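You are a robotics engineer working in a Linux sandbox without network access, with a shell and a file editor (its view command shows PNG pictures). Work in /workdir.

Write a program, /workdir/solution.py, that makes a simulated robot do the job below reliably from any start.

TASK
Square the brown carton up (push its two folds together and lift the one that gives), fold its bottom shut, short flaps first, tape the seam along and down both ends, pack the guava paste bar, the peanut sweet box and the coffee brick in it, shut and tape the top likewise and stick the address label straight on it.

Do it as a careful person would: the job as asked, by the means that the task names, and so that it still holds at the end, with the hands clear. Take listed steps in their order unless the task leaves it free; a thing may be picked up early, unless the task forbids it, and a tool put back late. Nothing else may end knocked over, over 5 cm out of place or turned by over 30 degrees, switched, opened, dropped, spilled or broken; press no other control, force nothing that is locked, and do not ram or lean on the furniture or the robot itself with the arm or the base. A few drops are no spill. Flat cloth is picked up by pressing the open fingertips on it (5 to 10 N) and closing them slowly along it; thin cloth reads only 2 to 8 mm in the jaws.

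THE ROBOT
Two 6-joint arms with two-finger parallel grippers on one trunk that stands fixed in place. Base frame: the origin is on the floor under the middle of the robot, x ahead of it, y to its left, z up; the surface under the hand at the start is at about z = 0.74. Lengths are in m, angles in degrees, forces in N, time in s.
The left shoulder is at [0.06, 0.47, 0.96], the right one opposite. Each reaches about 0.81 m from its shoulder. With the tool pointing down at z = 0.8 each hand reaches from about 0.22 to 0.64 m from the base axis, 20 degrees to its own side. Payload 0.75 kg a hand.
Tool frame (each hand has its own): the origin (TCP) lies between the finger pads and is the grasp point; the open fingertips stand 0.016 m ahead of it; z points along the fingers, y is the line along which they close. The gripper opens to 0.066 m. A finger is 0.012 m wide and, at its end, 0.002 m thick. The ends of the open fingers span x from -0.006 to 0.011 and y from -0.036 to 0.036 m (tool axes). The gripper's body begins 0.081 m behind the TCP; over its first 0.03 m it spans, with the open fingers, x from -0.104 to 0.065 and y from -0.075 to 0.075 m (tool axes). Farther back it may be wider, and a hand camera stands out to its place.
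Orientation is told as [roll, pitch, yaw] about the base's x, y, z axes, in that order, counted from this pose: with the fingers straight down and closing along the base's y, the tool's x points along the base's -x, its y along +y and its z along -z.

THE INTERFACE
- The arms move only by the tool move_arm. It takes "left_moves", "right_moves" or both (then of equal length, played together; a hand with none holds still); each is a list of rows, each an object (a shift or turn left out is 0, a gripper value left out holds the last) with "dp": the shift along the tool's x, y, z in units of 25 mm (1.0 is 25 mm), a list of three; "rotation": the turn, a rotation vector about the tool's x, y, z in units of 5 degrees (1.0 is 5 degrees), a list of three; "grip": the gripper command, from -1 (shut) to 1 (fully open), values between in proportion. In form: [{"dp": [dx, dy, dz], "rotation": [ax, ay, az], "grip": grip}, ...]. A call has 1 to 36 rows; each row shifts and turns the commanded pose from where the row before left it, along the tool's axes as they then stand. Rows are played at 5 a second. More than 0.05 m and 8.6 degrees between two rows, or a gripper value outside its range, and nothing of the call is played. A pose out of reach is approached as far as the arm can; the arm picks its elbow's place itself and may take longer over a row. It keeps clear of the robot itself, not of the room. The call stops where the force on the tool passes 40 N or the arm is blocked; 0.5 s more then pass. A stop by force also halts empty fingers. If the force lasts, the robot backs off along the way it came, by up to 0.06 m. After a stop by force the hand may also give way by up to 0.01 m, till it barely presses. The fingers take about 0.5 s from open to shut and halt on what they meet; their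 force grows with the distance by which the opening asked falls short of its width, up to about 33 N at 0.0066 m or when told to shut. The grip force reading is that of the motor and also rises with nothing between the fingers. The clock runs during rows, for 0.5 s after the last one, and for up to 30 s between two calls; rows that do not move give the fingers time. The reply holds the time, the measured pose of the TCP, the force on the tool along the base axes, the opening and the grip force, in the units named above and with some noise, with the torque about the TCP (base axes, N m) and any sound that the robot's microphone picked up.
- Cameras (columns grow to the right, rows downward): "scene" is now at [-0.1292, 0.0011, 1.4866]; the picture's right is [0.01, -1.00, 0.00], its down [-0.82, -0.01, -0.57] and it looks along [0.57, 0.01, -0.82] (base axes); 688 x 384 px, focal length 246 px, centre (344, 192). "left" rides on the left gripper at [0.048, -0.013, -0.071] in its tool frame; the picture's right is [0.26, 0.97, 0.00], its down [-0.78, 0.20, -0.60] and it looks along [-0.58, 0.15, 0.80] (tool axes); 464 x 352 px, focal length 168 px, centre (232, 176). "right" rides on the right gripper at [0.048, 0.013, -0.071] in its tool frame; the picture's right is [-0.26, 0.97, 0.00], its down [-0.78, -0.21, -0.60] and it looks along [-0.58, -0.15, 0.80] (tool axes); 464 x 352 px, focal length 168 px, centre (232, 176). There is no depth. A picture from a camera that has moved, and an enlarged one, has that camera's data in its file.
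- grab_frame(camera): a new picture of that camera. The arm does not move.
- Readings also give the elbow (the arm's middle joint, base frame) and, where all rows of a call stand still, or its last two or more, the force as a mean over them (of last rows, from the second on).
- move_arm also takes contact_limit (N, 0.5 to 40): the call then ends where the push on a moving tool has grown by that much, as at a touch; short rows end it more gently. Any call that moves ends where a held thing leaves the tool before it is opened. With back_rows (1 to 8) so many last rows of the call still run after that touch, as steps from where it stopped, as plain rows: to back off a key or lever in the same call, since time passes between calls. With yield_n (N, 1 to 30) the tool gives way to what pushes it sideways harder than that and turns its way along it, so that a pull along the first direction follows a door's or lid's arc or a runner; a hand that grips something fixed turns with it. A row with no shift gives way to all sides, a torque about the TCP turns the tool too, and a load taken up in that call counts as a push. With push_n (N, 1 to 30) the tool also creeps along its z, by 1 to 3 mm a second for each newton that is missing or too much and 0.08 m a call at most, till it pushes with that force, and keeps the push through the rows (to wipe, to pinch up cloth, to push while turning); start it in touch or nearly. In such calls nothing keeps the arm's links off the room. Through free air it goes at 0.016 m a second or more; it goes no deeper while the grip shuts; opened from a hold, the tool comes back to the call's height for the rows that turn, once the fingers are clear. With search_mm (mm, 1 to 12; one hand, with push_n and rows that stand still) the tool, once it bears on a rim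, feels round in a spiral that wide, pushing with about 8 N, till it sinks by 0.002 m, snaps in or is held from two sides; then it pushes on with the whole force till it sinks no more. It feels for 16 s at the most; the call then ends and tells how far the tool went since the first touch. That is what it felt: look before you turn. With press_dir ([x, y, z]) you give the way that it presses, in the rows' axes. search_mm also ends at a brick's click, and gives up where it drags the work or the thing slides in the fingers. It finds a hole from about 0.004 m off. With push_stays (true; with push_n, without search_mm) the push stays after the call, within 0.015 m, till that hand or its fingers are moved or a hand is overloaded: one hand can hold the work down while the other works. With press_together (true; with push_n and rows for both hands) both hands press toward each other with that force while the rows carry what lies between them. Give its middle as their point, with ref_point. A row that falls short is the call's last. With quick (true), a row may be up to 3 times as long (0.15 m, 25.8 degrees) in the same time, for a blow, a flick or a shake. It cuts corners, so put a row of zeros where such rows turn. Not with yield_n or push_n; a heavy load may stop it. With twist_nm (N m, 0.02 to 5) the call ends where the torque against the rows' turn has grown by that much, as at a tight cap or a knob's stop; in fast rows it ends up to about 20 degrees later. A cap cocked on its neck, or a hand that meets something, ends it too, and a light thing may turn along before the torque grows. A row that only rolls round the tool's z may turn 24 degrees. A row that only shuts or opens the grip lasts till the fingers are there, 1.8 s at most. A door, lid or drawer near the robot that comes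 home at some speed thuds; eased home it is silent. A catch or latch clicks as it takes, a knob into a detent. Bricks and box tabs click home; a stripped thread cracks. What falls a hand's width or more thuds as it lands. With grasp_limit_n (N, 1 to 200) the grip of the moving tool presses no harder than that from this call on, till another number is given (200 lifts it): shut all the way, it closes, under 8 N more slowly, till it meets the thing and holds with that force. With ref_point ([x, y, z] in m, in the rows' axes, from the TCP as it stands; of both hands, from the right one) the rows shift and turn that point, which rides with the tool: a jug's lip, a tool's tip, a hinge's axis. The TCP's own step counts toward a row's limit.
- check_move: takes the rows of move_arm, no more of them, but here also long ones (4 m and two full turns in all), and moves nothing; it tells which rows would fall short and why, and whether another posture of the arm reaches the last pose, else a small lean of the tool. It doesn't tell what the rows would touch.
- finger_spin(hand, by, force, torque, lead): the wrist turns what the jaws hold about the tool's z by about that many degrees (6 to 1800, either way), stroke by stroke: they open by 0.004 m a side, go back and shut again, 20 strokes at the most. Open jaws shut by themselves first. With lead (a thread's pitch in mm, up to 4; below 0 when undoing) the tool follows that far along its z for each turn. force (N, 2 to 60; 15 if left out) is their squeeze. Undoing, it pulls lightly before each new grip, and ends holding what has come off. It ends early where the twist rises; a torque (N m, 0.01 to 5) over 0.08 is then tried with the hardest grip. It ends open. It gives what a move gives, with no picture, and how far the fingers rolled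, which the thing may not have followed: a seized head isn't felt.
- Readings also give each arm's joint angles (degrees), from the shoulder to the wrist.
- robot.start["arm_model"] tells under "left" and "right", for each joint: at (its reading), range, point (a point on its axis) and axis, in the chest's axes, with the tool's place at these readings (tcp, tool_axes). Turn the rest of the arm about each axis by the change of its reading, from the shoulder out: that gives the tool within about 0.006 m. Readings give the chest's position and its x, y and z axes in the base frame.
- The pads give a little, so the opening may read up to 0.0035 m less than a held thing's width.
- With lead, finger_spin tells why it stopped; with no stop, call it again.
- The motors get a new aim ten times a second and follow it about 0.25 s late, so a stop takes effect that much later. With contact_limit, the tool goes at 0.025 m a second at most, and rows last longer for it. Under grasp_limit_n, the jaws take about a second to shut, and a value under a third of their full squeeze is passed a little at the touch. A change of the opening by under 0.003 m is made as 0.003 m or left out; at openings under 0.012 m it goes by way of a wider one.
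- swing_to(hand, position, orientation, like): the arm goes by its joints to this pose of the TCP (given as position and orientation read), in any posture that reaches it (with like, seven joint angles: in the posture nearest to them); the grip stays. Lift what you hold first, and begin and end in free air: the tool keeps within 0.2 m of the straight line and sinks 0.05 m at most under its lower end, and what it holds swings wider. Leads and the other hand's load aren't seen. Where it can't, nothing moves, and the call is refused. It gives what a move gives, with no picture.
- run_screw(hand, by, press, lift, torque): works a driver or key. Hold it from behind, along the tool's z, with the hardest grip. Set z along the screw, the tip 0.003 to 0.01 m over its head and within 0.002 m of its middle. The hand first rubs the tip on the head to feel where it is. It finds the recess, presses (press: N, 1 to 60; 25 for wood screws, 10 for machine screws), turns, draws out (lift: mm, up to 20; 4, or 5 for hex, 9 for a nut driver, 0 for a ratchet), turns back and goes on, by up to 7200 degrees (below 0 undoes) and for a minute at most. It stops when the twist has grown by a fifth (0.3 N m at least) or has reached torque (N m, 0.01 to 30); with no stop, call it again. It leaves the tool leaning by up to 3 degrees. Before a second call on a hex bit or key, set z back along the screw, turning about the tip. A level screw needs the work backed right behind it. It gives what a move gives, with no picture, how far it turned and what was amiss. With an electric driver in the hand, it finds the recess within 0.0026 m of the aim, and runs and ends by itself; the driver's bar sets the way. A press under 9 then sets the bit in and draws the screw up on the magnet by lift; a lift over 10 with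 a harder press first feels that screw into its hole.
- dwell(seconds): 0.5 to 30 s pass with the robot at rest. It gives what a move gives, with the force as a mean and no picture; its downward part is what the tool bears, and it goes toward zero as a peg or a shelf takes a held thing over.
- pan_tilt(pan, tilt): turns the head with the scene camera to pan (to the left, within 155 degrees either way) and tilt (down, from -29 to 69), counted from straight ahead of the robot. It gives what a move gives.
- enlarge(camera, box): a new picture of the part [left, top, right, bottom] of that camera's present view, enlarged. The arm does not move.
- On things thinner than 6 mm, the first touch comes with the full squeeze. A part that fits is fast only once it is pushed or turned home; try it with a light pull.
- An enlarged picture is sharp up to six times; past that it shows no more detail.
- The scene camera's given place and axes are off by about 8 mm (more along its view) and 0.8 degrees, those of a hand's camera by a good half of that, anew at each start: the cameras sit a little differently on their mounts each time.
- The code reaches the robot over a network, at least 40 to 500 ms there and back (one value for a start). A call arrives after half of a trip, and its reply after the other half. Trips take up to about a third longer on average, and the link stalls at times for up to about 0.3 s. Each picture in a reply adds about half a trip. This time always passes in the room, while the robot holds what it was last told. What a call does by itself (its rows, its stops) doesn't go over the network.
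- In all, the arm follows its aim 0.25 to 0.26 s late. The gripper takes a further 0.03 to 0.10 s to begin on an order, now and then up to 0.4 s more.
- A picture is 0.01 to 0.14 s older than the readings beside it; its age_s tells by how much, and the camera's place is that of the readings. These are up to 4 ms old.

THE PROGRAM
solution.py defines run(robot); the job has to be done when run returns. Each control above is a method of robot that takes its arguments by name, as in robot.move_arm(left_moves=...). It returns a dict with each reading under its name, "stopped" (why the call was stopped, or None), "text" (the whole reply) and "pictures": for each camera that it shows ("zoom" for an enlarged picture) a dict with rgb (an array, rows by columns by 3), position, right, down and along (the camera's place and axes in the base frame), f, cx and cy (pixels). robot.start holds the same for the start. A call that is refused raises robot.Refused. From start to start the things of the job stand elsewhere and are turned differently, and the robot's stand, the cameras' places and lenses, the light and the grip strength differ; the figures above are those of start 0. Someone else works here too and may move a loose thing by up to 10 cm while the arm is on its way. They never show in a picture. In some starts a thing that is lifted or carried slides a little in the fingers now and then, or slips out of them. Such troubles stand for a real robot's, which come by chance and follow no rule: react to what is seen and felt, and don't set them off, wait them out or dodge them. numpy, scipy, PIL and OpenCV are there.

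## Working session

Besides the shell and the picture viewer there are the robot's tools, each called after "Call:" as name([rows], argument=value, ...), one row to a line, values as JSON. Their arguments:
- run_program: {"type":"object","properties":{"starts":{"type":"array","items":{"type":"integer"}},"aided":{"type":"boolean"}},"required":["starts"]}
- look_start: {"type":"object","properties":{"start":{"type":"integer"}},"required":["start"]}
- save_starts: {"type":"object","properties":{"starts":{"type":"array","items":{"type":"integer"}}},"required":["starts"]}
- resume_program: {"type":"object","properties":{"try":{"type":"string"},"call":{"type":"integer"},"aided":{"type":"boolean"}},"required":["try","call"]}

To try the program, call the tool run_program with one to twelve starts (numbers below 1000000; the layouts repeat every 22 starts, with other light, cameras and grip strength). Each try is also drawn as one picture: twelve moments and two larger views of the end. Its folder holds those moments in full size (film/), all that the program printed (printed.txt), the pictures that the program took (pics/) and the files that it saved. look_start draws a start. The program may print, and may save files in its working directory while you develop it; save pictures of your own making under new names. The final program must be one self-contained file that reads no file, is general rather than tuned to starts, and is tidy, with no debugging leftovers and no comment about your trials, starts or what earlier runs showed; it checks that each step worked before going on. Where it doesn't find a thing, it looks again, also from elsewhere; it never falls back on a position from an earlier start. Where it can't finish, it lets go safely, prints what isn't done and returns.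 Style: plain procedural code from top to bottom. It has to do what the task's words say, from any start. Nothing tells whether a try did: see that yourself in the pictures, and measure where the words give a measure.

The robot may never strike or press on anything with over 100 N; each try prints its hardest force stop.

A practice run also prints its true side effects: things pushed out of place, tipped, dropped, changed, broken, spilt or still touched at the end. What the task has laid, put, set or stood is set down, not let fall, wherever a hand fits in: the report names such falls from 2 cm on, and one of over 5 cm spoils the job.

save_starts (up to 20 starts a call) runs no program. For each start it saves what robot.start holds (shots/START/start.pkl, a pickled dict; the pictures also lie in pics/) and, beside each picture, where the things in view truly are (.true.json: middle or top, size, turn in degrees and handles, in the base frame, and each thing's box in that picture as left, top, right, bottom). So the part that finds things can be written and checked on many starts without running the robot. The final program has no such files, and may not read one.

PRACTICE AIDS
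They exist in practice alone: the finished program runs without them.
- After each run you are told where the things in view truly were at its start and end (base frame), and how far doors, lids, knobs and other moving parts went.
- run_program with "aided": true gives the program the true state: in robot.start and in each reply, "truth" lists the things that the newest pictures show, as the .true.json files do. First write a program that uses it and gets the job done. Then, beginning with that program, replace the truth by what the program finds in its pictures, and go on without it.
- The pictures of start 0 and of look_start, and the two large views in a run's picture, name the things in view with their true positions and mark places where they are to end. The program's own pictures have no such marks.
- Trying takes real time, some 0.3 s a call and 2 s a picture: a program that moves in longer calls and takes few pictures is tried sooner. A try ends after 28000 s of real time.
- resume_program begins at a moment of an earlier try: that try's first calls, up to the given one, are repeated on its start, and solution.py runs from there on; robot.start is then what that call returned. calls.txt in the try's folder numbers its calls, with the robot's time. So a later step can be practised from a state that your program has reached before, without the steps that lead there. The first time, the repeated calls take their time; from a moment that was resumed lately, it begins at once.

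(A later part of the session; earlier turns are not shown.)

Call:
run_program(starts=[6,10,11,13,14,15,16,17], aided=true)

```text
start 6: the program ran to its end; ended at 1058 s after 753 calls; force stops 1, the hardest at 40 N; side effects: none; picture: runs/116_start6/film.png
truly, at the start (base frame, m): brown carton middle [0.461, 0.108, 0.742], turned -82.0 degrees; guava paste bar middle [0.322, 0.361, 0.759], turned 90.0 degrees; brown carton inside top [0.417, 0.102, 0.828], turned -82.0 degrees; peanut sweet box middle [0.41, 0.406, 0.759], turned 96.0 degrees; coffee brick middle [0.54, 0.374, 0.761], turned 62.0 degrees; address label middle [0.533, -0.461, 0.815], turned -83.0 degrees; brown carton back bottom flap middle [0.392, -0.073, 0.752], turned to 0.0 degrees (shut 90.0, open 0.0); brown carton left bottom flap middle [0.367, 0.13, 0.749], turned to 0.0 degrees (shut 90.0, open 0.0); brown carton left wall middle [0.456, 0.143, 0.749], turned to 2.0 degrees (shut 90.0, open 0.0); brown carton front bottom flap middle [0.368, 0.095, 0.742], turned to 0.0 degrees (shut 90.0, open 0.0); brown carton back wall middle [0.485, -0.06, 0.752], turned to 178.0 degrees (shut 90.0, open 0.0); brown carton left top flap middle [0.545, 0.156, 0.749], turned to 0.0 degrees (shut 90.0, open 0.0); brown carton front top flap middle [0.554, 0.122, 0.742], turned to 0.0 degrees (shut 90.0, open 0.0); brown carton back top flap middle [0.578, -0.047, 0.752], turned to 0.0 degrees (shut 90.0, open 0.0); red tape gun middle [0.485, -0.266, 0.769], turned -11.0 degrees
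truly, at the end (base frame, m): brown carton middle [0.468, 0.045, 0.792], turned -23.0 degrees; guava paste bar middle [0.513, -0.059, 0.766], turned 70.0 degrees; brown carton inside top [0.434, -0.035, 0.748], turned -23.0 degrees; peanut sweet box middle [0.361, 0.006, 0.766], turned 64.0 degrees; coffee brick middle [0.438, -0.027, 0.764], turned 67.0 degrees; address label middle [0.421, -0.072, 0.845], turned -112.0 degrees; label feeder middle [0.559, -0.458, 0.777], turned -83.0 degrees; red tape gun middle [0.492, -0.275, 0.769], turned -14.0 degrees
truly, parts that move: brown carton back bottom flap turns from 90 (shut) to 0 (open) degrees: 0 at the start, 0 to 90.4 on the way, 90 at the end; brown carton left bottom flap turns from 90 (shut) to 0 (open) degrees: 0 at the start, -0.6 to 142.7 on the way, 89.7 at the end; brown carton left wall turns from 90 (shut) to 0 (open) degrees: 2 at the start, 2 to 135 on the way, 90.3 at the end; brown carton front bottom flap turns from 90 (shut) to 0 (open) degrees: 0 at the start, -0.6 to 90.3 on the way, 90 at the end; brown carton back wall turns from 90 (shut) to 0 (open) degrees: 178 at the start, 45 to 178 on the way, 89.7 at the end; brown carton left top flap turns from 90 (shut) to 0 (open) degrees: 0 at the start, 0 to 128.3 on the way, 89.9 at the end; brown carton front top flap turns from 90 (shut) to 0 (open) degrees: 0 at the start, -2.6 to 90.3 on the way, 90.2 at the end; brown carton back top flap turns from 90 (shut) to 0 (open) degrees: 0 at the start, -1.2 to 90.3 on the way, 90.1 at the end
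TROUBLE #77 88s a move was cut short (stopped in row 2 (right hand): the arm was blocked (hand on something outside)) | erect:1480 square:850 open_up:819
TROUBLE #113 117s a move was cut short (stopped in row 5 (right hand): the force on the tool passed its limit at 40 N (the readings are from after the stop)) | erect:1480 square:850 open_up:819
TROUBLE #437 589s the short flaps do not go down | fold_short:997
TROUBLE #591 837s the tape is not all along the seam and down both ends | tape:1274
ALL DONE 1058s

start 10: the program ran to its end; ended at 1062 s after 607 calls; force stops 0; side effects: yd gun is still touched; picture: runs/116_start10/film.png
truly, at the start (base frame, m): brown carton middle [0.367, 0.118, 0.742], turned -64.0 degrees; guava paste bar middle [0.294, 0.388, 0.759], turned 45.0 degrees; brown carton inside top [0.327, 0.099, 0.828], turned -64.0 degrees; peanut sweet box middle [0.406, 0.364, 0.759], turned -98.0 degrees; coffee brick middle [0.606, 0.372, 0.761], turned 27.0 degrees; address label middle [0.601, -0.431, 0.815], turned -90.0 degrees; brown carton back bottom flap middle [0.359, -0.075, 0.752], turned to 0.0 degrees (shut 90.0, open 0.0); brown carton front bottom flap middle [0.283, 0.077, 0.742], turned to 0.0 degrees (shut 90.0, open 0.0); brown carton left bottom flap middle [0.271, 0.11, 0.749], turned to 0.0 degrees (shut 90.0, open 0.0); brown carton back wall middle [0.443, -0.034, 0.752], turned to 178.0 degrees (shut 90.0, open 0.0); brown carton left wall middle [0.351, 0.15, 0.749], turned to 2.0 degrees (shut 90.0, open 0.0); brown carton left top flap middle [0.432, 0.19, 0.749], turned to 0.0 degrees (shut 90.0, open 0.0); brown carton front top flap middle [0.451, 0.16, 0.742], turned to 0.0 degrees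 (shut 90.0, open 0.0); brown carton back top flap middle [0.527, 0.008, 0.752], turned to 0.0 degrees (shut 90.0, open 0.0); red tape gun middle [0.383, -0.267, 0.769], turned -6.0 degrees
truly, at the end (base frame, m): brown carton middle [0.435, 0.043, 0.792], turned -26.0 degrees; guava paste bar middle [0.482, -0.063, 0.766], turned -115.0 degrees; brown carton inside top [0.396, -0.035, 0.748], turned -26.0 degrees; peanut sweet box middle [0.325, 0.013, 0.766], turned -117.0 degrees; coffee brick middle [0.401, -0.027, 0.764], turned 62.0 degrees; address label middle [0.601, -0.431, 0.815], turned -90.0 degrees; red tape gun middle [0.363, -0.233, 1.092], turned -59.0 degrees; brown carton back top flap middle [0.377, -0.074, 0.843], turned to 90.2 degrees (shut 90.0, open 0.0); brown carton right top flap middle [0.466, -0.07, 0.839], turned to 90.0 degrees (shut 90.0, open 0.0); brown carton back wall middle [0.357, -0.113, 0.792], turned to 90.2 degrees (shut 90.0, open 0.0); brown carton left top flap middle [0.326, 0.0, 0.839], turned to 90.0 degrees (shut 90.0, open 0.0); brown carton front top flap middle [0.415, 0.004, 0.843], turned to 90.3 degrees (shut 90.0, open 0.0); brown carton right wall middle [0.505, -0.09, 0.792], turned to 89.8 degrees (shut 90.0, open 0.0); brown carton left wall middle [0.287, 0.019, 0.792], turned to 89.8 degrees (shut 90.0, open 0.0); brown carton back bottom flap middle [0.377, -0.074, 0.742], turned to 90.0 degrees (shut 90.0, open 0.0); brown carton right bottom flap middle [0.466, -0.07, 0.745], turned to 89.7 degrees (shut 90.0, open 0.0)
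truly, parts that move: brown carton back bottom flap turns from 90 (shut) to 0 (open) degrees: 0 at the start, 0 to 90.4 on the way, 90 at the end; brown carton front bottom flap turns from 90 (shut) to 0 (open) degrees: 0 at the start, 0 to 90.3 on the way, 90 at the end; brown carton left bottom flap turns from 90 (shut) to 0 (open) degrees: 0 at the start, 0 to 144.1 on the way, 89.7 at the end; brown carton back wall turns from 90 (shut) to 0 (open) degrees: 178 at the start, 45 to 178 on the way, 90.2 at the end; brown carton left wall turns from 90 (shut) to 0 (open) degrees: 2 at the start, 2 to 135 on the way, 89.8 at the end; brown carton left top flap turns from 90 (shut) to 0 (open) degrees: 0 at the start, 0 to 128.7 on the way, 90 at the end; brown carton front top flap turns from 90 (shut) to 0 (open) degrees: 0 at the start, -0.5 to 90.3 on the way, 90.3 at the end; brown carton back top flap turns from 90 (shut) to 0 (open) degrees: 0 at the start, -1.4 to 90.3 on the way, 90.2 at the end
TROUBLE #236 414s the tape is not all along the seam and down both ends | tape:1274
TROUBLE #541 939s the roller is not on the carton | tape:1268 run_tape:1226 roll_on:1209
TROUBLE #601 1055s a move was cut short (right hand out of reach, approached as far as the arm can) | tape:1271 lay_gun:1152
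ABORT step 11 Trouble('the right arm finds no way') withdraw:322 park:305 swing:294 swing:291

start 11: the program ran to its end; ended at 1078 s after 652 calls; force stops 0; side effects: none; picture: runs/116_start11/film.png
truly, at the start (base frame, m): guava paste bar middle [0.347, 0.32, 0.759], turned -57.0 degrees; brown carton inside top [0.394, 0.102, 0.828], turned -99.0 degrees; peanut sweet box middle [0.452, 0.329, 0.759], turned 97.0 degrees; coffee brick middle [0.564, 0.356, 0.761], turned -80.0 degrees; address label middle [0.635, -0.432, 0.815], turned -101.0 degrees; brown carton left bottom flap middle [0.355, 0.144, 0.749], turned to 0.0 degrees (shut 90.0, open 0.0); brown carton left wall middle [0.444, 0.129, 0.749], turned to 2.0 degrees (shut 90.0, open 0.0); brown carton front bottom flap middle [0.346, 0.11, 0.742], turned to 0.0 degrees (shut 90.0, open 0.0); brown carton back bottom flap middle [0.318, -0.058, 0.752], turned to 0.0 degrees (shut 90.0, open 0.0); brown carton left top flap middle [0.533, 0.114, 0.749], turned to 0.0 degrees (shut 90.0, open 0.0); brown carton front top flap middle [0.531, 0.079, 0.742], turned to 0.0 degrees (shut 90.0, open 0.0); brown carton back wall middle [0.411, -0.073, 0.752], turned to 178.0 degrees (shut 90.0, open 0.0); brown carton back top flap middle [0.503, -0.089, 0.752], turned to 0.0 degrees (shut 90.0, open 0.0); leaflet middle [0.723, 0.114, 0.873], turned -89.0 degrees; red tape gun middle [0.427, -0.281, 0.769], turned 2.0 degrees
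truly, at the end (base frame, m): brown carton middle [0.469, 0.037, 0.792], turned -24.0 degrees; guava paste bar middle [0.513, -0.063, 0.766], turned -111.0 degrees; brown carton inside top [0.434, -0.042, 0.748], turned -24.0 degrees; peanut sweet box middle [0.356, 0.005, 0.766], turned 67.0 degrees; coffee brick middle [0.437, -0.031, 0.764], turned 67.0 degrees; address label middle [0.418, -0.083, 0.845], turned -114.0 degrees; red tape gun middle [0.435, -0.282, 0.769], turned 1.0 degrees; label feeder middle [0.661, -0.437, 0.777], turned -101.0 degrees
truly, parts that move: brown carton left bottom flap turns from 90 (shut) to 0 (open) degrees: 0 at the start, 0 to 143.7 on the way, 89.7 at the end; brown carton left wall turns from 90 (shut) to 0 (open) degrees: 2 at the start, 2 to 135 on the way, 90.2 at the end; brown carton front bottom flap turns from 90 (shut) to 0 (open) degrees: 0 at the start, 0 to 90.3 on the way, 90 at the end; brown carton back bottom flap turns from 90 (shut) to 0 (open) degrees: 0 at the start, 0 to 90.3 on the way, 90 at the end; brown carton left top flap turns from 90 (shut) to 0 (open) degrees: 0 at the start, 0 to 129.9 on the way, 89.9 at the end; brown carton front top flap turns from 90 (shut) to 0 (open) degrees: 0 at the start, -1.1 to 90.3 on the way, 90.2 at the end; brown carton back wall turns from 90 (shut) to 0 (open) degrees: 178 at the start, 45 to 178 on the way, 89.8 at the end; brown carton back top flap turns from 90 (shut) to 0 (open) degrees: 0 at the start, -1.1 to 90.3 on the way, 90.1 at the end
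TROUBLE #237 404s the tape is not all along the seam and down both ends | tape:1274
ALL DONE 1077s

start 13: the program ran to its end; ended at 511 s after 329 calls; force stops 0; side effects: none; picture: runs/116_start13/film.png
truly, at the start (base frame, m): brown carton middle [0.45, 0.11, 0.742], turned -90.0 degrees; guava paste bar middle [0.297, 0.402, 0.759], turned 87.0 degrees; brown carton inside top [0.405, 0.11, 0.828], turned -90.0 degrees; peanut sweet box middle [0.451, 0.366, 0.759], turned -149.0 degrees; coffee brick middle [0.603, 0.367, 0.761], turned -43.0 degrees; address label middle [0.525, -0.43, 0.815], turned -90.0 degrees; brown carton back bottom flap middle [0.356, -0.06, 0.752], turned to 0.0 degrees (shut 90.0, open 0.0); brown carton back wall middle [0.45, -0.06, 0.752], turned to 178.0 degrees (shut 90.0, open 0.0); brown carton front bottom flap middle [0.356, 0.11, 0.742], turned to 0.0 degrees (shut 90.0, open 0.0); brown carton left bottom flap middle [0.36, 0.145, 0.749], turned to 0.0 degrees (shut 90.0, open 0.0); brown carton left wall middle [0.45, 0.145, 0.749], turned to 2.0 degrees (shut 90.0, open 0.0); brown carton back top flap middle [0.544, -0.06, 0.752], turned to 0.0 degrees (shut 90.0, open 0.0); brown carton front top flap middle [0.544, 0.11, 0.742], turned to 0.0 degrees (shut 90.0, open 0.0); brown carton left top flap middle [0.54, 0.145, 0.749], turned to 0.0 degrees (shut 90.0, open 0.0); red tape gun middle [0.449, -0.276, 0.769], turned 2.0 degrees
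truly, at the end (base frame, m): brown carton middle [0.499, 0.0, 0.792], turned -91.0 degrees; guava paste bar middle [0.425, -0.079, 0.766], turned 3.0 degrees; brown carton inside top [0.412, 0.001, 0.748], turned -91.0 degrees; peanut sweet box middle [0.451, 0.366, 0.759], turned -149.0 degrees; coffee brick middle [0.603, 0.367, 0.761], turned -43.0 degrees; address label middle [0.525, -0.43, 0.815], turned -90.0 degrees; brown carton left wall middle [0.413, 0.123, 0.792], turned to 89.9 degrees (shut 90.0, open 0.0); brown carton left top flap middle [0.413, 0.123, 0.882], turned to -0.0 degrees (shut 90.0, open 0.0); brown carton left bottom flap middle [0.413, 0.08, 0.746], turned to 89.9 degrees (shut 90.0, open 0.0); brown carton front bottom flap middle [0.456, 0.001, 0.742], turned to 90.1 degrees (shut 90.0, open 0.0); brown carton front top flap middle [0.498, 0.0, 0.886], turned to 1.2 degrees (shut 90.0, open 0.0); label feeder middle [0.551, -0.43, 0.777], turned -90.0 degrees; brown carton back bottom flap middle [0.368, 0.001, 0.742], turned to 90.2 degrees (shut 90.0, open 0.0); brown carton back wall middle [0.325, 0.002, 0.792], turned to 90.1 degrees (shut 90.0, open 0.0); brown carton back top flap middle [0.324, 0.002, 0.886], turned to -1.1 degrees (shut 90.0, open 0.0); red tape gun middle [0.451, -0.282, 0.769], turned 1.0 degrees
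truly, parts that move: brown carton back bottom flap turns from 90 (shut) to 0 (open) degrees: 0 at the start, -0.1 to 90.3 on the way, 90.2 at the end; brown carton back wall turns from 90 (shut) to 0 (open) degrees: 178 at the start, 45 to 178 on the way, 90.1 at the end; brown carton front bottom flap turns from 90 (shut) to 0 (open) degrees: 0 at the start, 0 to 90.3 on the way, 90.1 at the end; brown carton left bottom flap turns from 90 (shut) to 0 (open) degrees: 0 at the start, 0 to 142.7 on the way, 89.9 at the end; brown carton left wall turns from 90 (shut) to 0 (open) degrees: 2 at the start, 2 to 135 on the way, 89.9 at the end; brown carton back top flap turns from 90 (shut) to 0 (open) degrees: 0 at the start, -1.1 to 1.7 on the way, -1.1 at the end; brown carton front top flap turns from 90 (shut) to 0 (open) degrees: 0 at the start, 0 to 1.7 on the way, 1.2 at the end; brown carton left top flap turns from 90 (shut) to 0 (open) degrees: 0 at the start, 0 to 0 on the way, -0 at the end
TROUBLE #295 475s something was moved while the hand was on its way | pack:1389 pick:1328 stays:714
TROUBLE #306 487s something was moved while the hand was on its way | pack:1389 pick:1328 stays:714
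TROUBLE #317 499s something was moved while the hand was on its way | pack:1389 pick:1328 stays:714
ABORT step 7 Trouble('something was moved while the hand was on its way') pack:1389 pick:1328 stays:714

start 14: the program ran to its end; ended at 647 s after 441 calls; force stops 0; side effects: none; picture: runs/116_start14/film.png
truly, at the start (base frame, m): guava paste bar middle [0.367, 0.407, 0.759], turned 110.0 degrees; brown carton inside top [0.426, 0.087, 0.828], turned -97.0 degrees; peanut sweet box middle [0.501, 0.428, 0.759], turned 81.0 degrees; coffee brick middle [0.641, 0.323, 0.761], turned -129.0 degrees; address label middle [0.456, -0.474, 0.815], turned -66.0 degrees; brown carton back bottom flap middle [0.357, -0.075, 0.752], turned to 0.0 degrees (shut 90.0, open 0.0); brown carton back wall middle [0.45, -0.087, 0.752], turned to 178.0 degrees (shut 90.0, open 0.0); brown carton front bottom flap middle [0.377, 0.093, 0.742], turned to 0.0 degrees (shut 90.0, open 0.0); brown carton back top flap middle [0.543, -0.098, 0.752], turned to 0.0 degrees (shut 90.0, open 0.0); brown carton left bottom flap middle [0.385, 0.128, 0.749], turned to 0.0 degrees (shut 90.0, open 0.0); brown carton left wall middle [0.475, 0.117, 0.749], turned to 2.0 degrees (shut 90.0, open 0.0); brown carton front top flap middle [0.564, 0.07, 0.742], turned to 0.0 degrees (shut 90.0, open 0.0); brown carton left top flap middle [0.564, 0.106, 0.749], turned to 0.0 degrees (shut 90.0, open 0.0); red tape gun middle [0.592, -0.272, 0.769], turned -6.0 degrees
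truly, at the end (base frame, m): brown carton middle [0.505, 0.003, 0.792], turned -90.0 degrees; guava paste bar middle [0.431, -0.089, 0.767], turned 1.0 degrees; peanut sweet box middle [0.501, 0.428, 0.759], turned 81.0 degrees; coffee brick middle [0.641, 0.323, 0.761], turned -129.0 degrees; address label middle [0.456, -0.474, 0.815], turned -66.0 degrees; brown carton left wall middle [0.419, 0.125, 0.792], turned to 89.7 degrees (shut 90.0, open 0.0); brown carton left top flap middle [0.419, 0.125, 0.882], turned to -0.0 degrees (shut 90.0, open 0.0); brown carton left bottom flap middle [0.419, 0.082, 0.747], turned to 91.3 degrees (shut 90.0, open 0.0); brown carton back wall middle [0.332, 0.003, 0.792], turned to 90.3 degrees (shut 90.0, open 0.0); label feeder middle [0.48, -0.464, 0.777], turned -66.0 degrees; brown carton back top flap middle [0.331, 0.003, 0.886], turned to -0.6 degrees (shut 90.0, open 0.0); brown carton back bottom flap middle [0.375, 0.003, 0.742], turned to 90.4 degrees (shut 90.0, open 0.0); brown carton front bottom flap middle [0.462, 0.003, 0.742], turned to 90.3 degrees (shut 90.0, open 0.0); brown carton front top flap middle [0.504, 0.003, 0.886], turned to 1.3 degrees (shut 90.0, open 0.0); brown carton right bottom flap middle [0.418, -0.075, 0.746], turned to 90.3 degrees (shut 90.0, open 0.0)
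truly, parts that move: brown carton back bottom flap turns from 90 (shut) to 0 (open) degrees: 0 at the start, 0 to 90.7 on the way, 90.4 at the end; brown carton back wall turns from 90 (shut) to 0 (open) degrees: 178 at the start, 45 to 178 on the way, 90.3 at the end; brown carton front bottom flap turns from 90 (shut) to 0 (open) degrees: 0 at the start, 0 to 90.6 on the way, 90.3 at the end; brown carton back top flap turns from 90 (shut) to 0 (open) degrees: 0 at the start, -2.6 to 7.7 on the way, -0.6 at the end; brown carton left bottom flap turns from 90 (shut) to 0 (open) degrees: 0 at the start, 0 to 144.2 on the way, 91.3 at the end; brown carton left wall turns from 90 (shut) to 0 (open) degrees: 2 at the start, 2 to 135 on the way, 89.7 at the end; brown carton front top flap turns from 90 (shut) to 0 (open) degrees: 0 at the start, -0.1 to 1.8 on the way, 1.3 at the end; brown carton left top flap turns from 90 (shut) to 0 (open) degrees: 0 at the start, 0 to 0 on the way, -0 at the end
TROUBLE #232 368s the tape is not all along the seam and down both ends | tape:1274
TROUBLE #375 592s the guava paste bar is not in the carton | pack:1391
TROUBLE #395 607s something was moved while the hand was on its way | pack:1389 pick:1328 stays:714
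TROUBLE #418 627s something was moved while the hand was on its way | pack:1389 pick:1328 stays:714
ABORT step 6 Trouble('something was moved while the hand was on its way') pack:1389 pick:1328 stays:714

start 15: the program ran to its end; ended at 536 s after 357 calls; force stops 0; side effects: none; picture: runs/116_start15/film.png
truly, at the start (base frame, m): brown carton middle [0.45, 0.11, 0.742], turned -90.0 degrees; guava paste bar middle [0.323, 0.377, 0.759], turned 45.0 degrees; brown carton inside top [0.405, 0.11, 0.828], turned -90.0 degrees; peanut sweet box middle [0.44, 0.335, 0.759], turned -94.0 degrees; coffee brick middle [0.635, 0.339, 0.761], turned -147.0 degrees; address label middle [0.525, -0.43, 0.815], turned -90.0 degrees; brown carton back bottom flap middle [0.356, -0.06, 0.752], turned to 0.0 degrees (shut 90.0, open 0.0); brown carton back wall middle [0.45, -0.06, 0.752], turned to 178.0 degrees (shut 90.0, open 0.0); brown carton front bottom flap middle [0.356, 0.11, 0.742], turned to 0.0 degrees (shut 90.0, open 0.0); brown carton left bottom flap middle [0.36, 0.145, 0.749], turned to 0.0 degrees (shut 90.0, open 0.0); brown carton back top flap middle [0.544, -0.06, 0.752], turned to 0.0 degrees (shut 90.0, open 0.0); brown carton left wall middle [0.45, 0.145, 0.749], turned to 2.0 degrees (shut 90.0, open 0.0); red tape gun middle [0.449, -0.276, 0.769], turned 2.0 degrees; brown carton front top flap middle [0.544, 0.11, 0.742], turned to 0.0 degrees (shut 90.0, open 0.0); brown carton left top flap middle [0.54, 0.145, 0.749], turned to 0.0 degrees (shut 90.0, open 0.0)
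truly, at the end (base frame, m): brown carton middle [0.506, 0.001, 0.792], turned -89.0 degrees; guava paste bar middle [0.433, -0.082, 0.766], turned -176.0 degrees; peanut sweet box middle [0.44, 0.335, 0.759], turned -94.0 degrees; coffee brick middle [0.635, 0.339, 0.761], turned -147.0 degrees; address label middle [0.525, -0.43, 0.815], turned -90.0 degrees; brown carton left wall middle [0.418, 0.124, 0.792], turned to 91.1 degrees (shut 90.0, open 0.0); brown carton left top flap middle [0.418, 0.124, 0.882], turned to 0.0 degrees (shut 90.0, open 0.0); brown carton left bottom flap middle [0.417, 0.081, 0.746], turned to 90.0 degrees (shut 90.0, open 0.0); label feeder middle [0.551, -0.43, 0.777], turned -90.0 degrees; brown carton back wall middle [0.332, 0.003, 0.792], turned to 88.9 degrees (shut 90.0, open 0.0); brown carton back top flap middle [0.332, 0.003, 0.886], turned to -0.2 degrees (shut 90.0, open 0.0); brown carton back bottom flap middle [0.375, 0.004, 0.742], turned to 90.2 degrees (shut 90.0, open 0.0); red tape gun middle [0.456, -0.278, 0.769], turned 1.0 degrees
truly, parts that move: brown carton back bottom flap turns from 90 (shut) to 0 (open) degrees: 0 at the start, 0 to 90.3 on the way, 90.2 at the end; brown carton back wall turns from 90 (shut) to 0 (open) degrees: 178 at the start, 45 to 178 on the way, 88.9 at the end; brown carton front bottom flap turns from 90 (shut) to 0 (open) degrees: 0 at the start, -0.1 to 90.3 on the way, 90.1 at the end; brown carton left bottom flap turns from 90 (shut) to 0 (open) degrees: 0 at the start, 0 to 143 on the way, 90 at the end; brown carton back top flap turns from 90 (shut) to 0 (open) degrees: 0 at the start, -1.2 to 1.4 on the way, -0.2 at the end; brown carton left wall turns from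 90 (shut) to 0 (open) degrees: 2 at the start, 2 to 135 on the way, 91.1 at the end; brown carton front top flap turns from 90 (shut) to 0 (open) degrees: 0 at the start, 0 to 2.1 on the way, 0.8 at the end; brown carton left top flap turns from 90 (shut) to 0 (open) degrees: 0 at the start, 0 to 0 on the way, 0 at the end
TROUBLE #293 478s the guava paste bar is not in the carton | pack:1391
TROUBLE #312 493s a move was cut short (left hand out of reach, approached as far as the arm can) | pack:1389 pick:1326
TROUBLE #335 515s something was moved while the hand was on its way | pack:1389 pick:1328 stays:714
ABORT step 6 Trouble('a move was cut short (left hand out of reach, approached as far as the arm can)') pack:1389 pick:1326

start 16: the program ran to its end; ended at 555 s after 371 calls; force stops 2, the hardest at 47 N; side effects: yd guava is still touched; picture: runs/116_start16/film.png
truly, at the start (base frame, m): brown carton middle [0.439, 0.136, 0.742], turned -76.0 degrees; guava paste bar middle [0.328, 0.4, 0.759], turned 175.0 degrees; brown carton inside top [0.396, 0.125, 0.828], turned -76.0 degrees; peanut sweet box middle [0.47, 0.376, 0.759], turned -97.0 degrees; coffee brick middle [0.618, 0.403, 0.761], turned -21.0 degrees; address label middle [0.487, -0.432, 0.815], turned -88.0 degrees; brown carton back bottom flap middle [0.39, -0.051, 0.752], turned to 0.0 degrees (shut 90.0, open 0.0); brown carton back wall middle [0.481, -0.028, 0.752], turned to 178.0 degrees (shut 90.0, open 0.0); brown carton front bottom flap middle [0.348, 0.113, 0.742], turned to 0.0 degrees (shut 90.0, open 0.0); brown carton left bottom flap middle [0.343, 0.148, 0.749], turned to 0.0 degrees (shut 90.0, open 0.0); brown carton left wall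 middle [0.43, 0.17, 0.749], turned to 2.0 degrees (shut 90.0, open 0.0); brown carton back top flap middle [0.572, -0.005, 0.752], turned to 0.0 degrees (shut 90.0, open 0.0); brown carton left top flap middle [0.517, 0.193, 0.749], turned to 0.0 degrees (shut 90.0, open 0.0); brown carton front top flap middle [0.53, 0.16, 0.742], turned to 0.0 degrees (shut 90.0, open 0.0); red tape gun middle [0.519, -0.255, 0.769], turned 5.0 degrees
truly, at the end (base frame, m): brown carton middle [0.511, 0.006, 0.792], turned -89.0 degrees; guava paste bar middle [0.322, 0.401, 0.758], turned 175.0 degrees; peanut sweet box middle [0.47, 0.376, 0.759], turned -97.0 degrees; coffee brick middle [0.618, 0.403, 0.761], turned -21.0 degrees; address label middle [0.487, -0.432, 0.815], turned -88.0 degrees; brown carton left wall middle [0.422, 0.126, 0.792], turned to 89.9 degrees (shut 90.0, open 0.0); brown carton left top flap middle [0.422, 0.125, 0.882], turned to 1.4 degrees (shut 90.0, open 0.0); brown carton left bottom flap middle [0.423, 0.083, 0.746], turned to 90.0 degrees (shut 90.0, open 0.0); label feeder middle [0.513, -0.431, 0.777], turned -88.0 degrees; brown carton back wall middle [0.337, 0.003, 0.792], turned to 90.1 degrees (shut 90.0, open 0.0); brown carton back top flap middle [0.337, 0.003, 0.886], turned to -0.5 degrees (shut 90.0, open 0.0); brown carton front bottom flap middle [0.468, 0.005, 0.742], turned to 90.2 degrees (shut 90.0, open 0.0); brown carton front top flap middle [0.51, 0.006, 0.886], turned to 1.2 degrees (shut 90.0, open 0.0)
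truly, parts that move: brown carton back bottom flap turns from 90 (shut) to 0 (open) degrees: 0 at the start, 0 to 90.3 on the way, 90.2 at the end; brown carton back wall turns from 90 (shut) to 0 (open) degrees: 178 at the start, 45 to 178 on the way, 90.1 at the end; brown carton front bottom flap turns from 90 (shut) to 0 (open) degrees: 0 at the start, -1.4 to 90.3 on the way, 90.2 at the end; brown carton left bottom flap turns from 90 (shut) to 0 (open) degrees: 0 at the start, 0 to 144.8 on the way, 90 at the end; brown carton left wall turns from 90 (shut) to 0 (open) degrees: 2 at the start, 2 to 135 on the way, 89.9 at the end; brown carton back top flap turns from 90 (shut) to 0 (open) degrees: 0 at the start, -0.8 to 1.9 on the way, -0.5 at the end; brown carton left top flap turns from 90 (shut) to 0 (open) degrees: 0 at the start, 0 to 1.5 on the way, 1.4 at the end; brown carton front top flap turns from 90 (shut) to 0 (open) degrees: 0 at the start, -1.9 to 5.6 on the way, 1.2 at the end
TROUBLE #77 96s a move was cut short (stopped in row 2 (right hand): the arm was blocked (hand on something outside)) | erect:1480 square:850 open_up:819
TROUBLE #161 224s the short flaps do not go down | fold_short:997
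TROUBLE #347 532s a move was cut short (left hand out of reach, approached as far as the arm can) | pack:1389 pick:1329
TROUBLE #358 544s a move was cut short (stopped in row 7 (left hand): the force on the tool passed its limit at 47 N (the readings are from after the stop)) | pack:1389 pick:1321 draw_near:1305
TROUBLE #369 554s a move was cut short (stopped in row 7 (left hand): the force on the tool passed its limit at 42 N (the readings are from after the stop)) | pack:1389 pick:1321 draw_near:1305
ABORT step 6 SystemExit('trouble')

start 17: the program ran to its end; ended at 917 s after 588 calls; force stops 0; side effects: none; picture: runs/116_start17/film.png
truly, at the start (base frame, m): guava paste bar middle [0.387, 0.344, 0.759], turned -101.0 degrees; brown carton inside top [0.399, 0.023, 0.828], turned -77.0 degrees; peanut sweet box middle [0.527, 0.366, 0.759], turned -174.0 degrees; coffee brick middle [0.678, 0.248, 0.761], turned 118.0 degrees; address label middle [0.654, -0.488, 0.815], turned -122.0 degrees; brown carton back bottom flap middle [0.39, -0.153, 0.752], turned to 0.0 degrees (shut 90.0, open 0.0); brown carton front bottom flap middle [0.351, 0.012, 0.742], turned to 0.0 degrees (shut 90.0, open 0.0); brown carton left bottom flap middle [0.347, 0.047, 0.749], turned to 0.0 degrees (shut 90.0, open 0.0); brown carton left wall middle [0.434, 0.068, 0.749], turned to 2.0 degrees (shut 90.0, open 0.0); brown carton back wall middle [0.481, -0.132, 0.752], turned to 178.0 degrees (shut 90.0, open 0.0); brown carton left top flap middle [0.522, 0.088, 0.749], turned to 0.0 degrees (shut 90.0, open 0.0); brown carton front top flap middle [0.534, 0.055, 0.742], turned to 0.0 degrees (shut 90.0, open 0.0); brown carton back top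 flap middle [0.572, -0.111, 0.752], turned to 0.0 degrees (shut 90.0, open 0.0); red tape gun middle [0.535, -0.296, 0.769], turned -8.0 degrees
truly, at the end (base frame, m): brown carton middle [0.465, 0.034, 0.792], turned -24.0 degrees; guava paste bar middle [0.511, -0.065, 0.766], turned -112.0 degrees; brown carton inside top [0.431, -0.045, 0.748], turned -24.0 degrees; peanut sweet box middle [0.353, -0.006, 0.766], turned -113.0 degrees; coffee brick middle [0.436, -0.032, 0.764], turned -113.0 degrees; address label middle [0.418, -0.08, 0.845], turned -114.0 degrees; label feeder middle [0.676, -0.502, 0.777], turned -122.0 degrees; red tape gun middle [0.536, -0.298, 0.769], turned -9.0 degrees
truly, parts that move: brown carton back bottom flap turns from 90 (shut) to 0 (open) degrees: 0 at the start, 0 to 90.3 on the way, 90 at the end; brown carton front bottom flap turns from 90 (shut) to 0 (open) degrees: 0 at the start, 0 to 90.3 on the way, 90 at the end; brown carton left bottom flap turns from 90 (shut) to 0 (open) degrees: 0 at the start, 0 to 143 on the way, 89.7 at the end; brown carton left wall turns from 90 (shut) to 0 (open) degrees: 2 at the start, 2 to 135 on the way, 90.3 at the end; brown carton back wall turns from 90 (shut) to 0 (open) degrees: 178 at the start, 45 to 178 on the way, 89.7 at the end; brown carton left top flap turns from 90 (shut) to 0 (open) degrees: 0 at the start, 0 to 129.1 on the way, 89.9 at the end; brown carton front top flap turns from 90 (shut) to 0 (open) degrees: 0 at the start, -1.5 to 90.3 on the way, 90.2 at the end; brown carton back top flap turns from 90 (shut) to 0 (open) degrees: 0 at the start, -1.4 to 90.3 on the way, 90.1 at the end
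ALL DONE 916s
```

```bash
cd /workdir/dev; for s in 6 16; do grep -B5 -A1 -E 'TROUBLE.*(open_up|fold_short)' ../runs/116_start$s/log.txt | sed 's/  */ /g' | cut -c1-170; done;  for d in ../runs/116_*; do echo $(basename $d) $(grep -E '^ +(7|14|24|36|50|62|72) [0-9]+ ' $d/log.txt | awk '{printf "%s:%s/%s ",$1,$3,$4}') $(grep -E '^shorts' $d/log.txt | cut -d' ' -f3-5); done
```

```text
 seen brown1 scene [473 109 10] moved [0 0 0] vis 0.99 col 0.98 spilt 0.00
table 82s |l 447 245 763 lag 1,3,-2 F7,-5,-0 |r 547 -180 768 lag 5,-0,3 F-7,-2,7 
squeezed 85s |l 445 239 763 lag 4,-0,-3 F-2,15,1 |r 549 -169 769 lag 1,-2,2 F-4,-22,8 in[413, 104, 829] -79.0 
 7 420 0 5.6
 stop: row 2 (right hand): the arm was blocked (hand on something outside)
TROUBLE #77 88s a move was cut short (stopped in row 2 (right hand): the arm was blocked (hand on something outside)) | erect:1480 square:850 open_up:819
at 88s |l 445 239 764 lag 0,0,0 F-1,-0,1 |r 548 -169 799 lag 0,0,0 F-7,-5,0 
--
 7 419 1 5.0
 14 419 2 12.3
 24 419 8 21.4
 36 419 24 35.4
 stop: row 5 (right hand): passed its limit at 40 N 
TROUBLE #113 117s a move was cut short (stopped in row 5 (right hand): the force on the tool passed its limit at 40 N (the readings are from after the stop)) | erect:1480
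at 117s |l 442 225 771 lag 0,0,0 F1,1,-0 |r 512 -125 875 lag 0,0,0 F-6,-5,1 
--
 seen brown5 scene [429 1 0] moved [0 0 0] vis 0.91 col 0.98 spilt 0.07
short 569s |l 424 81 832 lag 5,13,-11 F-4,-4,9 |r 440 -89 839 lag -11,-3,-17 F-6,-4,15 ltf=128 rtf=128 in[417, 4, 748] -89.0 
short 570s |l 425 81 832 lag 4,13,-11 F-4,-6,9 |r 441 -89 839 lag -11,-3,-17 F-7,-2,16 ltf=128 rtf=128 in[417, 4, 748] -89.0 
short 572s |l 425 82 832 lag 4,12,-11 F-2,-8,12 |r 441 -89 838 lag -11,-3,-17 F-4,1,17 ltf=128 rtf=128 in[417, 4, 748] -89.0 
shorts 581s ltf=77 rtf=78 in[417, 4, 748] -89.0 
TROUBLE #437 589s the short flaps do not go down | fold_short:997
at 589s |l 385 528 1096 lag 1,-1,2 F5,1,2 |r 386 -528 1097 lag -0,0,1 F8,-1,2 
 seen brown1 scene [443 132 10] moved [0 1 0] vis 0.98 col 0.98 spilt 0.00
table 90s |l 419 267 757 lag 0,3,4 F4,-3,5 |r 518 -160 766 lag 1,0,5 F0,-0,7 
squeezed 93s |l 419 263 759 lag 2,-3,1 F-1,18,4 |r 521 -144 768 lag -3,-5,4 F2,-20,7 in[398, 131, 830] -79.0 
 7 419 0 6.2
 stop: row 2 (right hand): the arm was blocked (hand on something outside)
TROUBLE #77 96s a move was cut short (stopped in row 2 (right hand): the arm was blocked (hand on something outside)) | erect:1480 square:850 open_up:819
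at 96s |l 418 263 759 lag 0,0,0 F2,0,-1 |r 522 -145 792 lag 0,0,0 F-3,-4,2 
--
 seen brown5 scene [421 -1 0] moved [0 0 0] vis 0.99 col 0.99 spilt 0.04
short 206s |l 421 92 906 lag -1,-0,-0 F-6,0,2 |r 439 -95 935 lag -17,1,-30 F-7,-5,18 lbf=144 rbf=105 in[424, 3, 921] -90.0 
short 208s |l 422 92 906 lag -1,-0,0 F-4,-2,5 |r 439 -96 935 lag -18,2,-29 F-0,-1,22 lbf=144 rbf=107 in[424, 3, 921] -90.0 
short 209s |l 422 94 905 lag -2,-2,0 F-6,-2,4 |r 442 -99 933 lag -20,5,-27 F-2,-2,22 lbf=145 rbf=115 in[425, 6, 921] -90.0 
shorts 218s lbf=88 rbf=69 in[422, 7, 921] -90.0 
TROUBLE #161 224s the short flaps do not go down | fold_short:997
at 224s |l 385 528 1096 lag 1,-0,2 F6,1,3 |r 386 -527 1097 lag -0,-0,2 F7,-1,2 
116_start10 7:0/5.2 14:1/12.3 24:6/21.9 36:33/40.0 50:76/62.2 62:92/71.3 72:108/79.5 lbf=87 rbf=87 ltf=77 rtf=78
116_start11 7:0/5.2 14:2/11.8 24:7/20.3 36:23/34.0 50:78/61.6 62:89/67.7 72:93/69.7 lbf=86 rbf=86 ltf=78 rtf=77
116_start13 7:1/4.9 14:2/12.1 24:8/21.7 36:24/35.1 50:80/62.7 62:89/67.4 72:92/69.3 lbf=93 rbf=94
116_start14 7:0/2.2 14:2/12.0 24:7/21.3 36:32/38.7 50:78/61.3 62:88/66.7 72:90/67.3 lbf=87 rbf=87
116_start15 7:1/5.9 14:3/12.8 24:8/22.1 36:24/35.3 50:82/63.9 62:92/69.3 72:100/73.7 lbf=86 rbf=87
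116_start16 7:0/6.2 7:0/5.3 14:2/12.4 24:8/22.3 36:23/35.2 50:77/62.5 62:88/68.4 72:94/71.4 lbf=88 rbf=69 lbf=88 rbf=86
116_start17 7:0/5.6 14:1/12.2 24:8/22.0 36:24/35.6 50:79/63.0 62:91/69.4 72:102/75.3 lbf=86 rbf=86 ltf=78 rtf=77
116_start6 7:0/5.6 7:1/5.0 14:2/12.3 24:8/21.4 36:24/35.4 7:1/8.7 14:5/16.6 24:13/25.5 36:32/38.5 50:79/63.0 62:90/68.9 72:98/72.9 lbf=86 rbf=87 ltf=77 rtf=78 ltf=78 rtf=78
```

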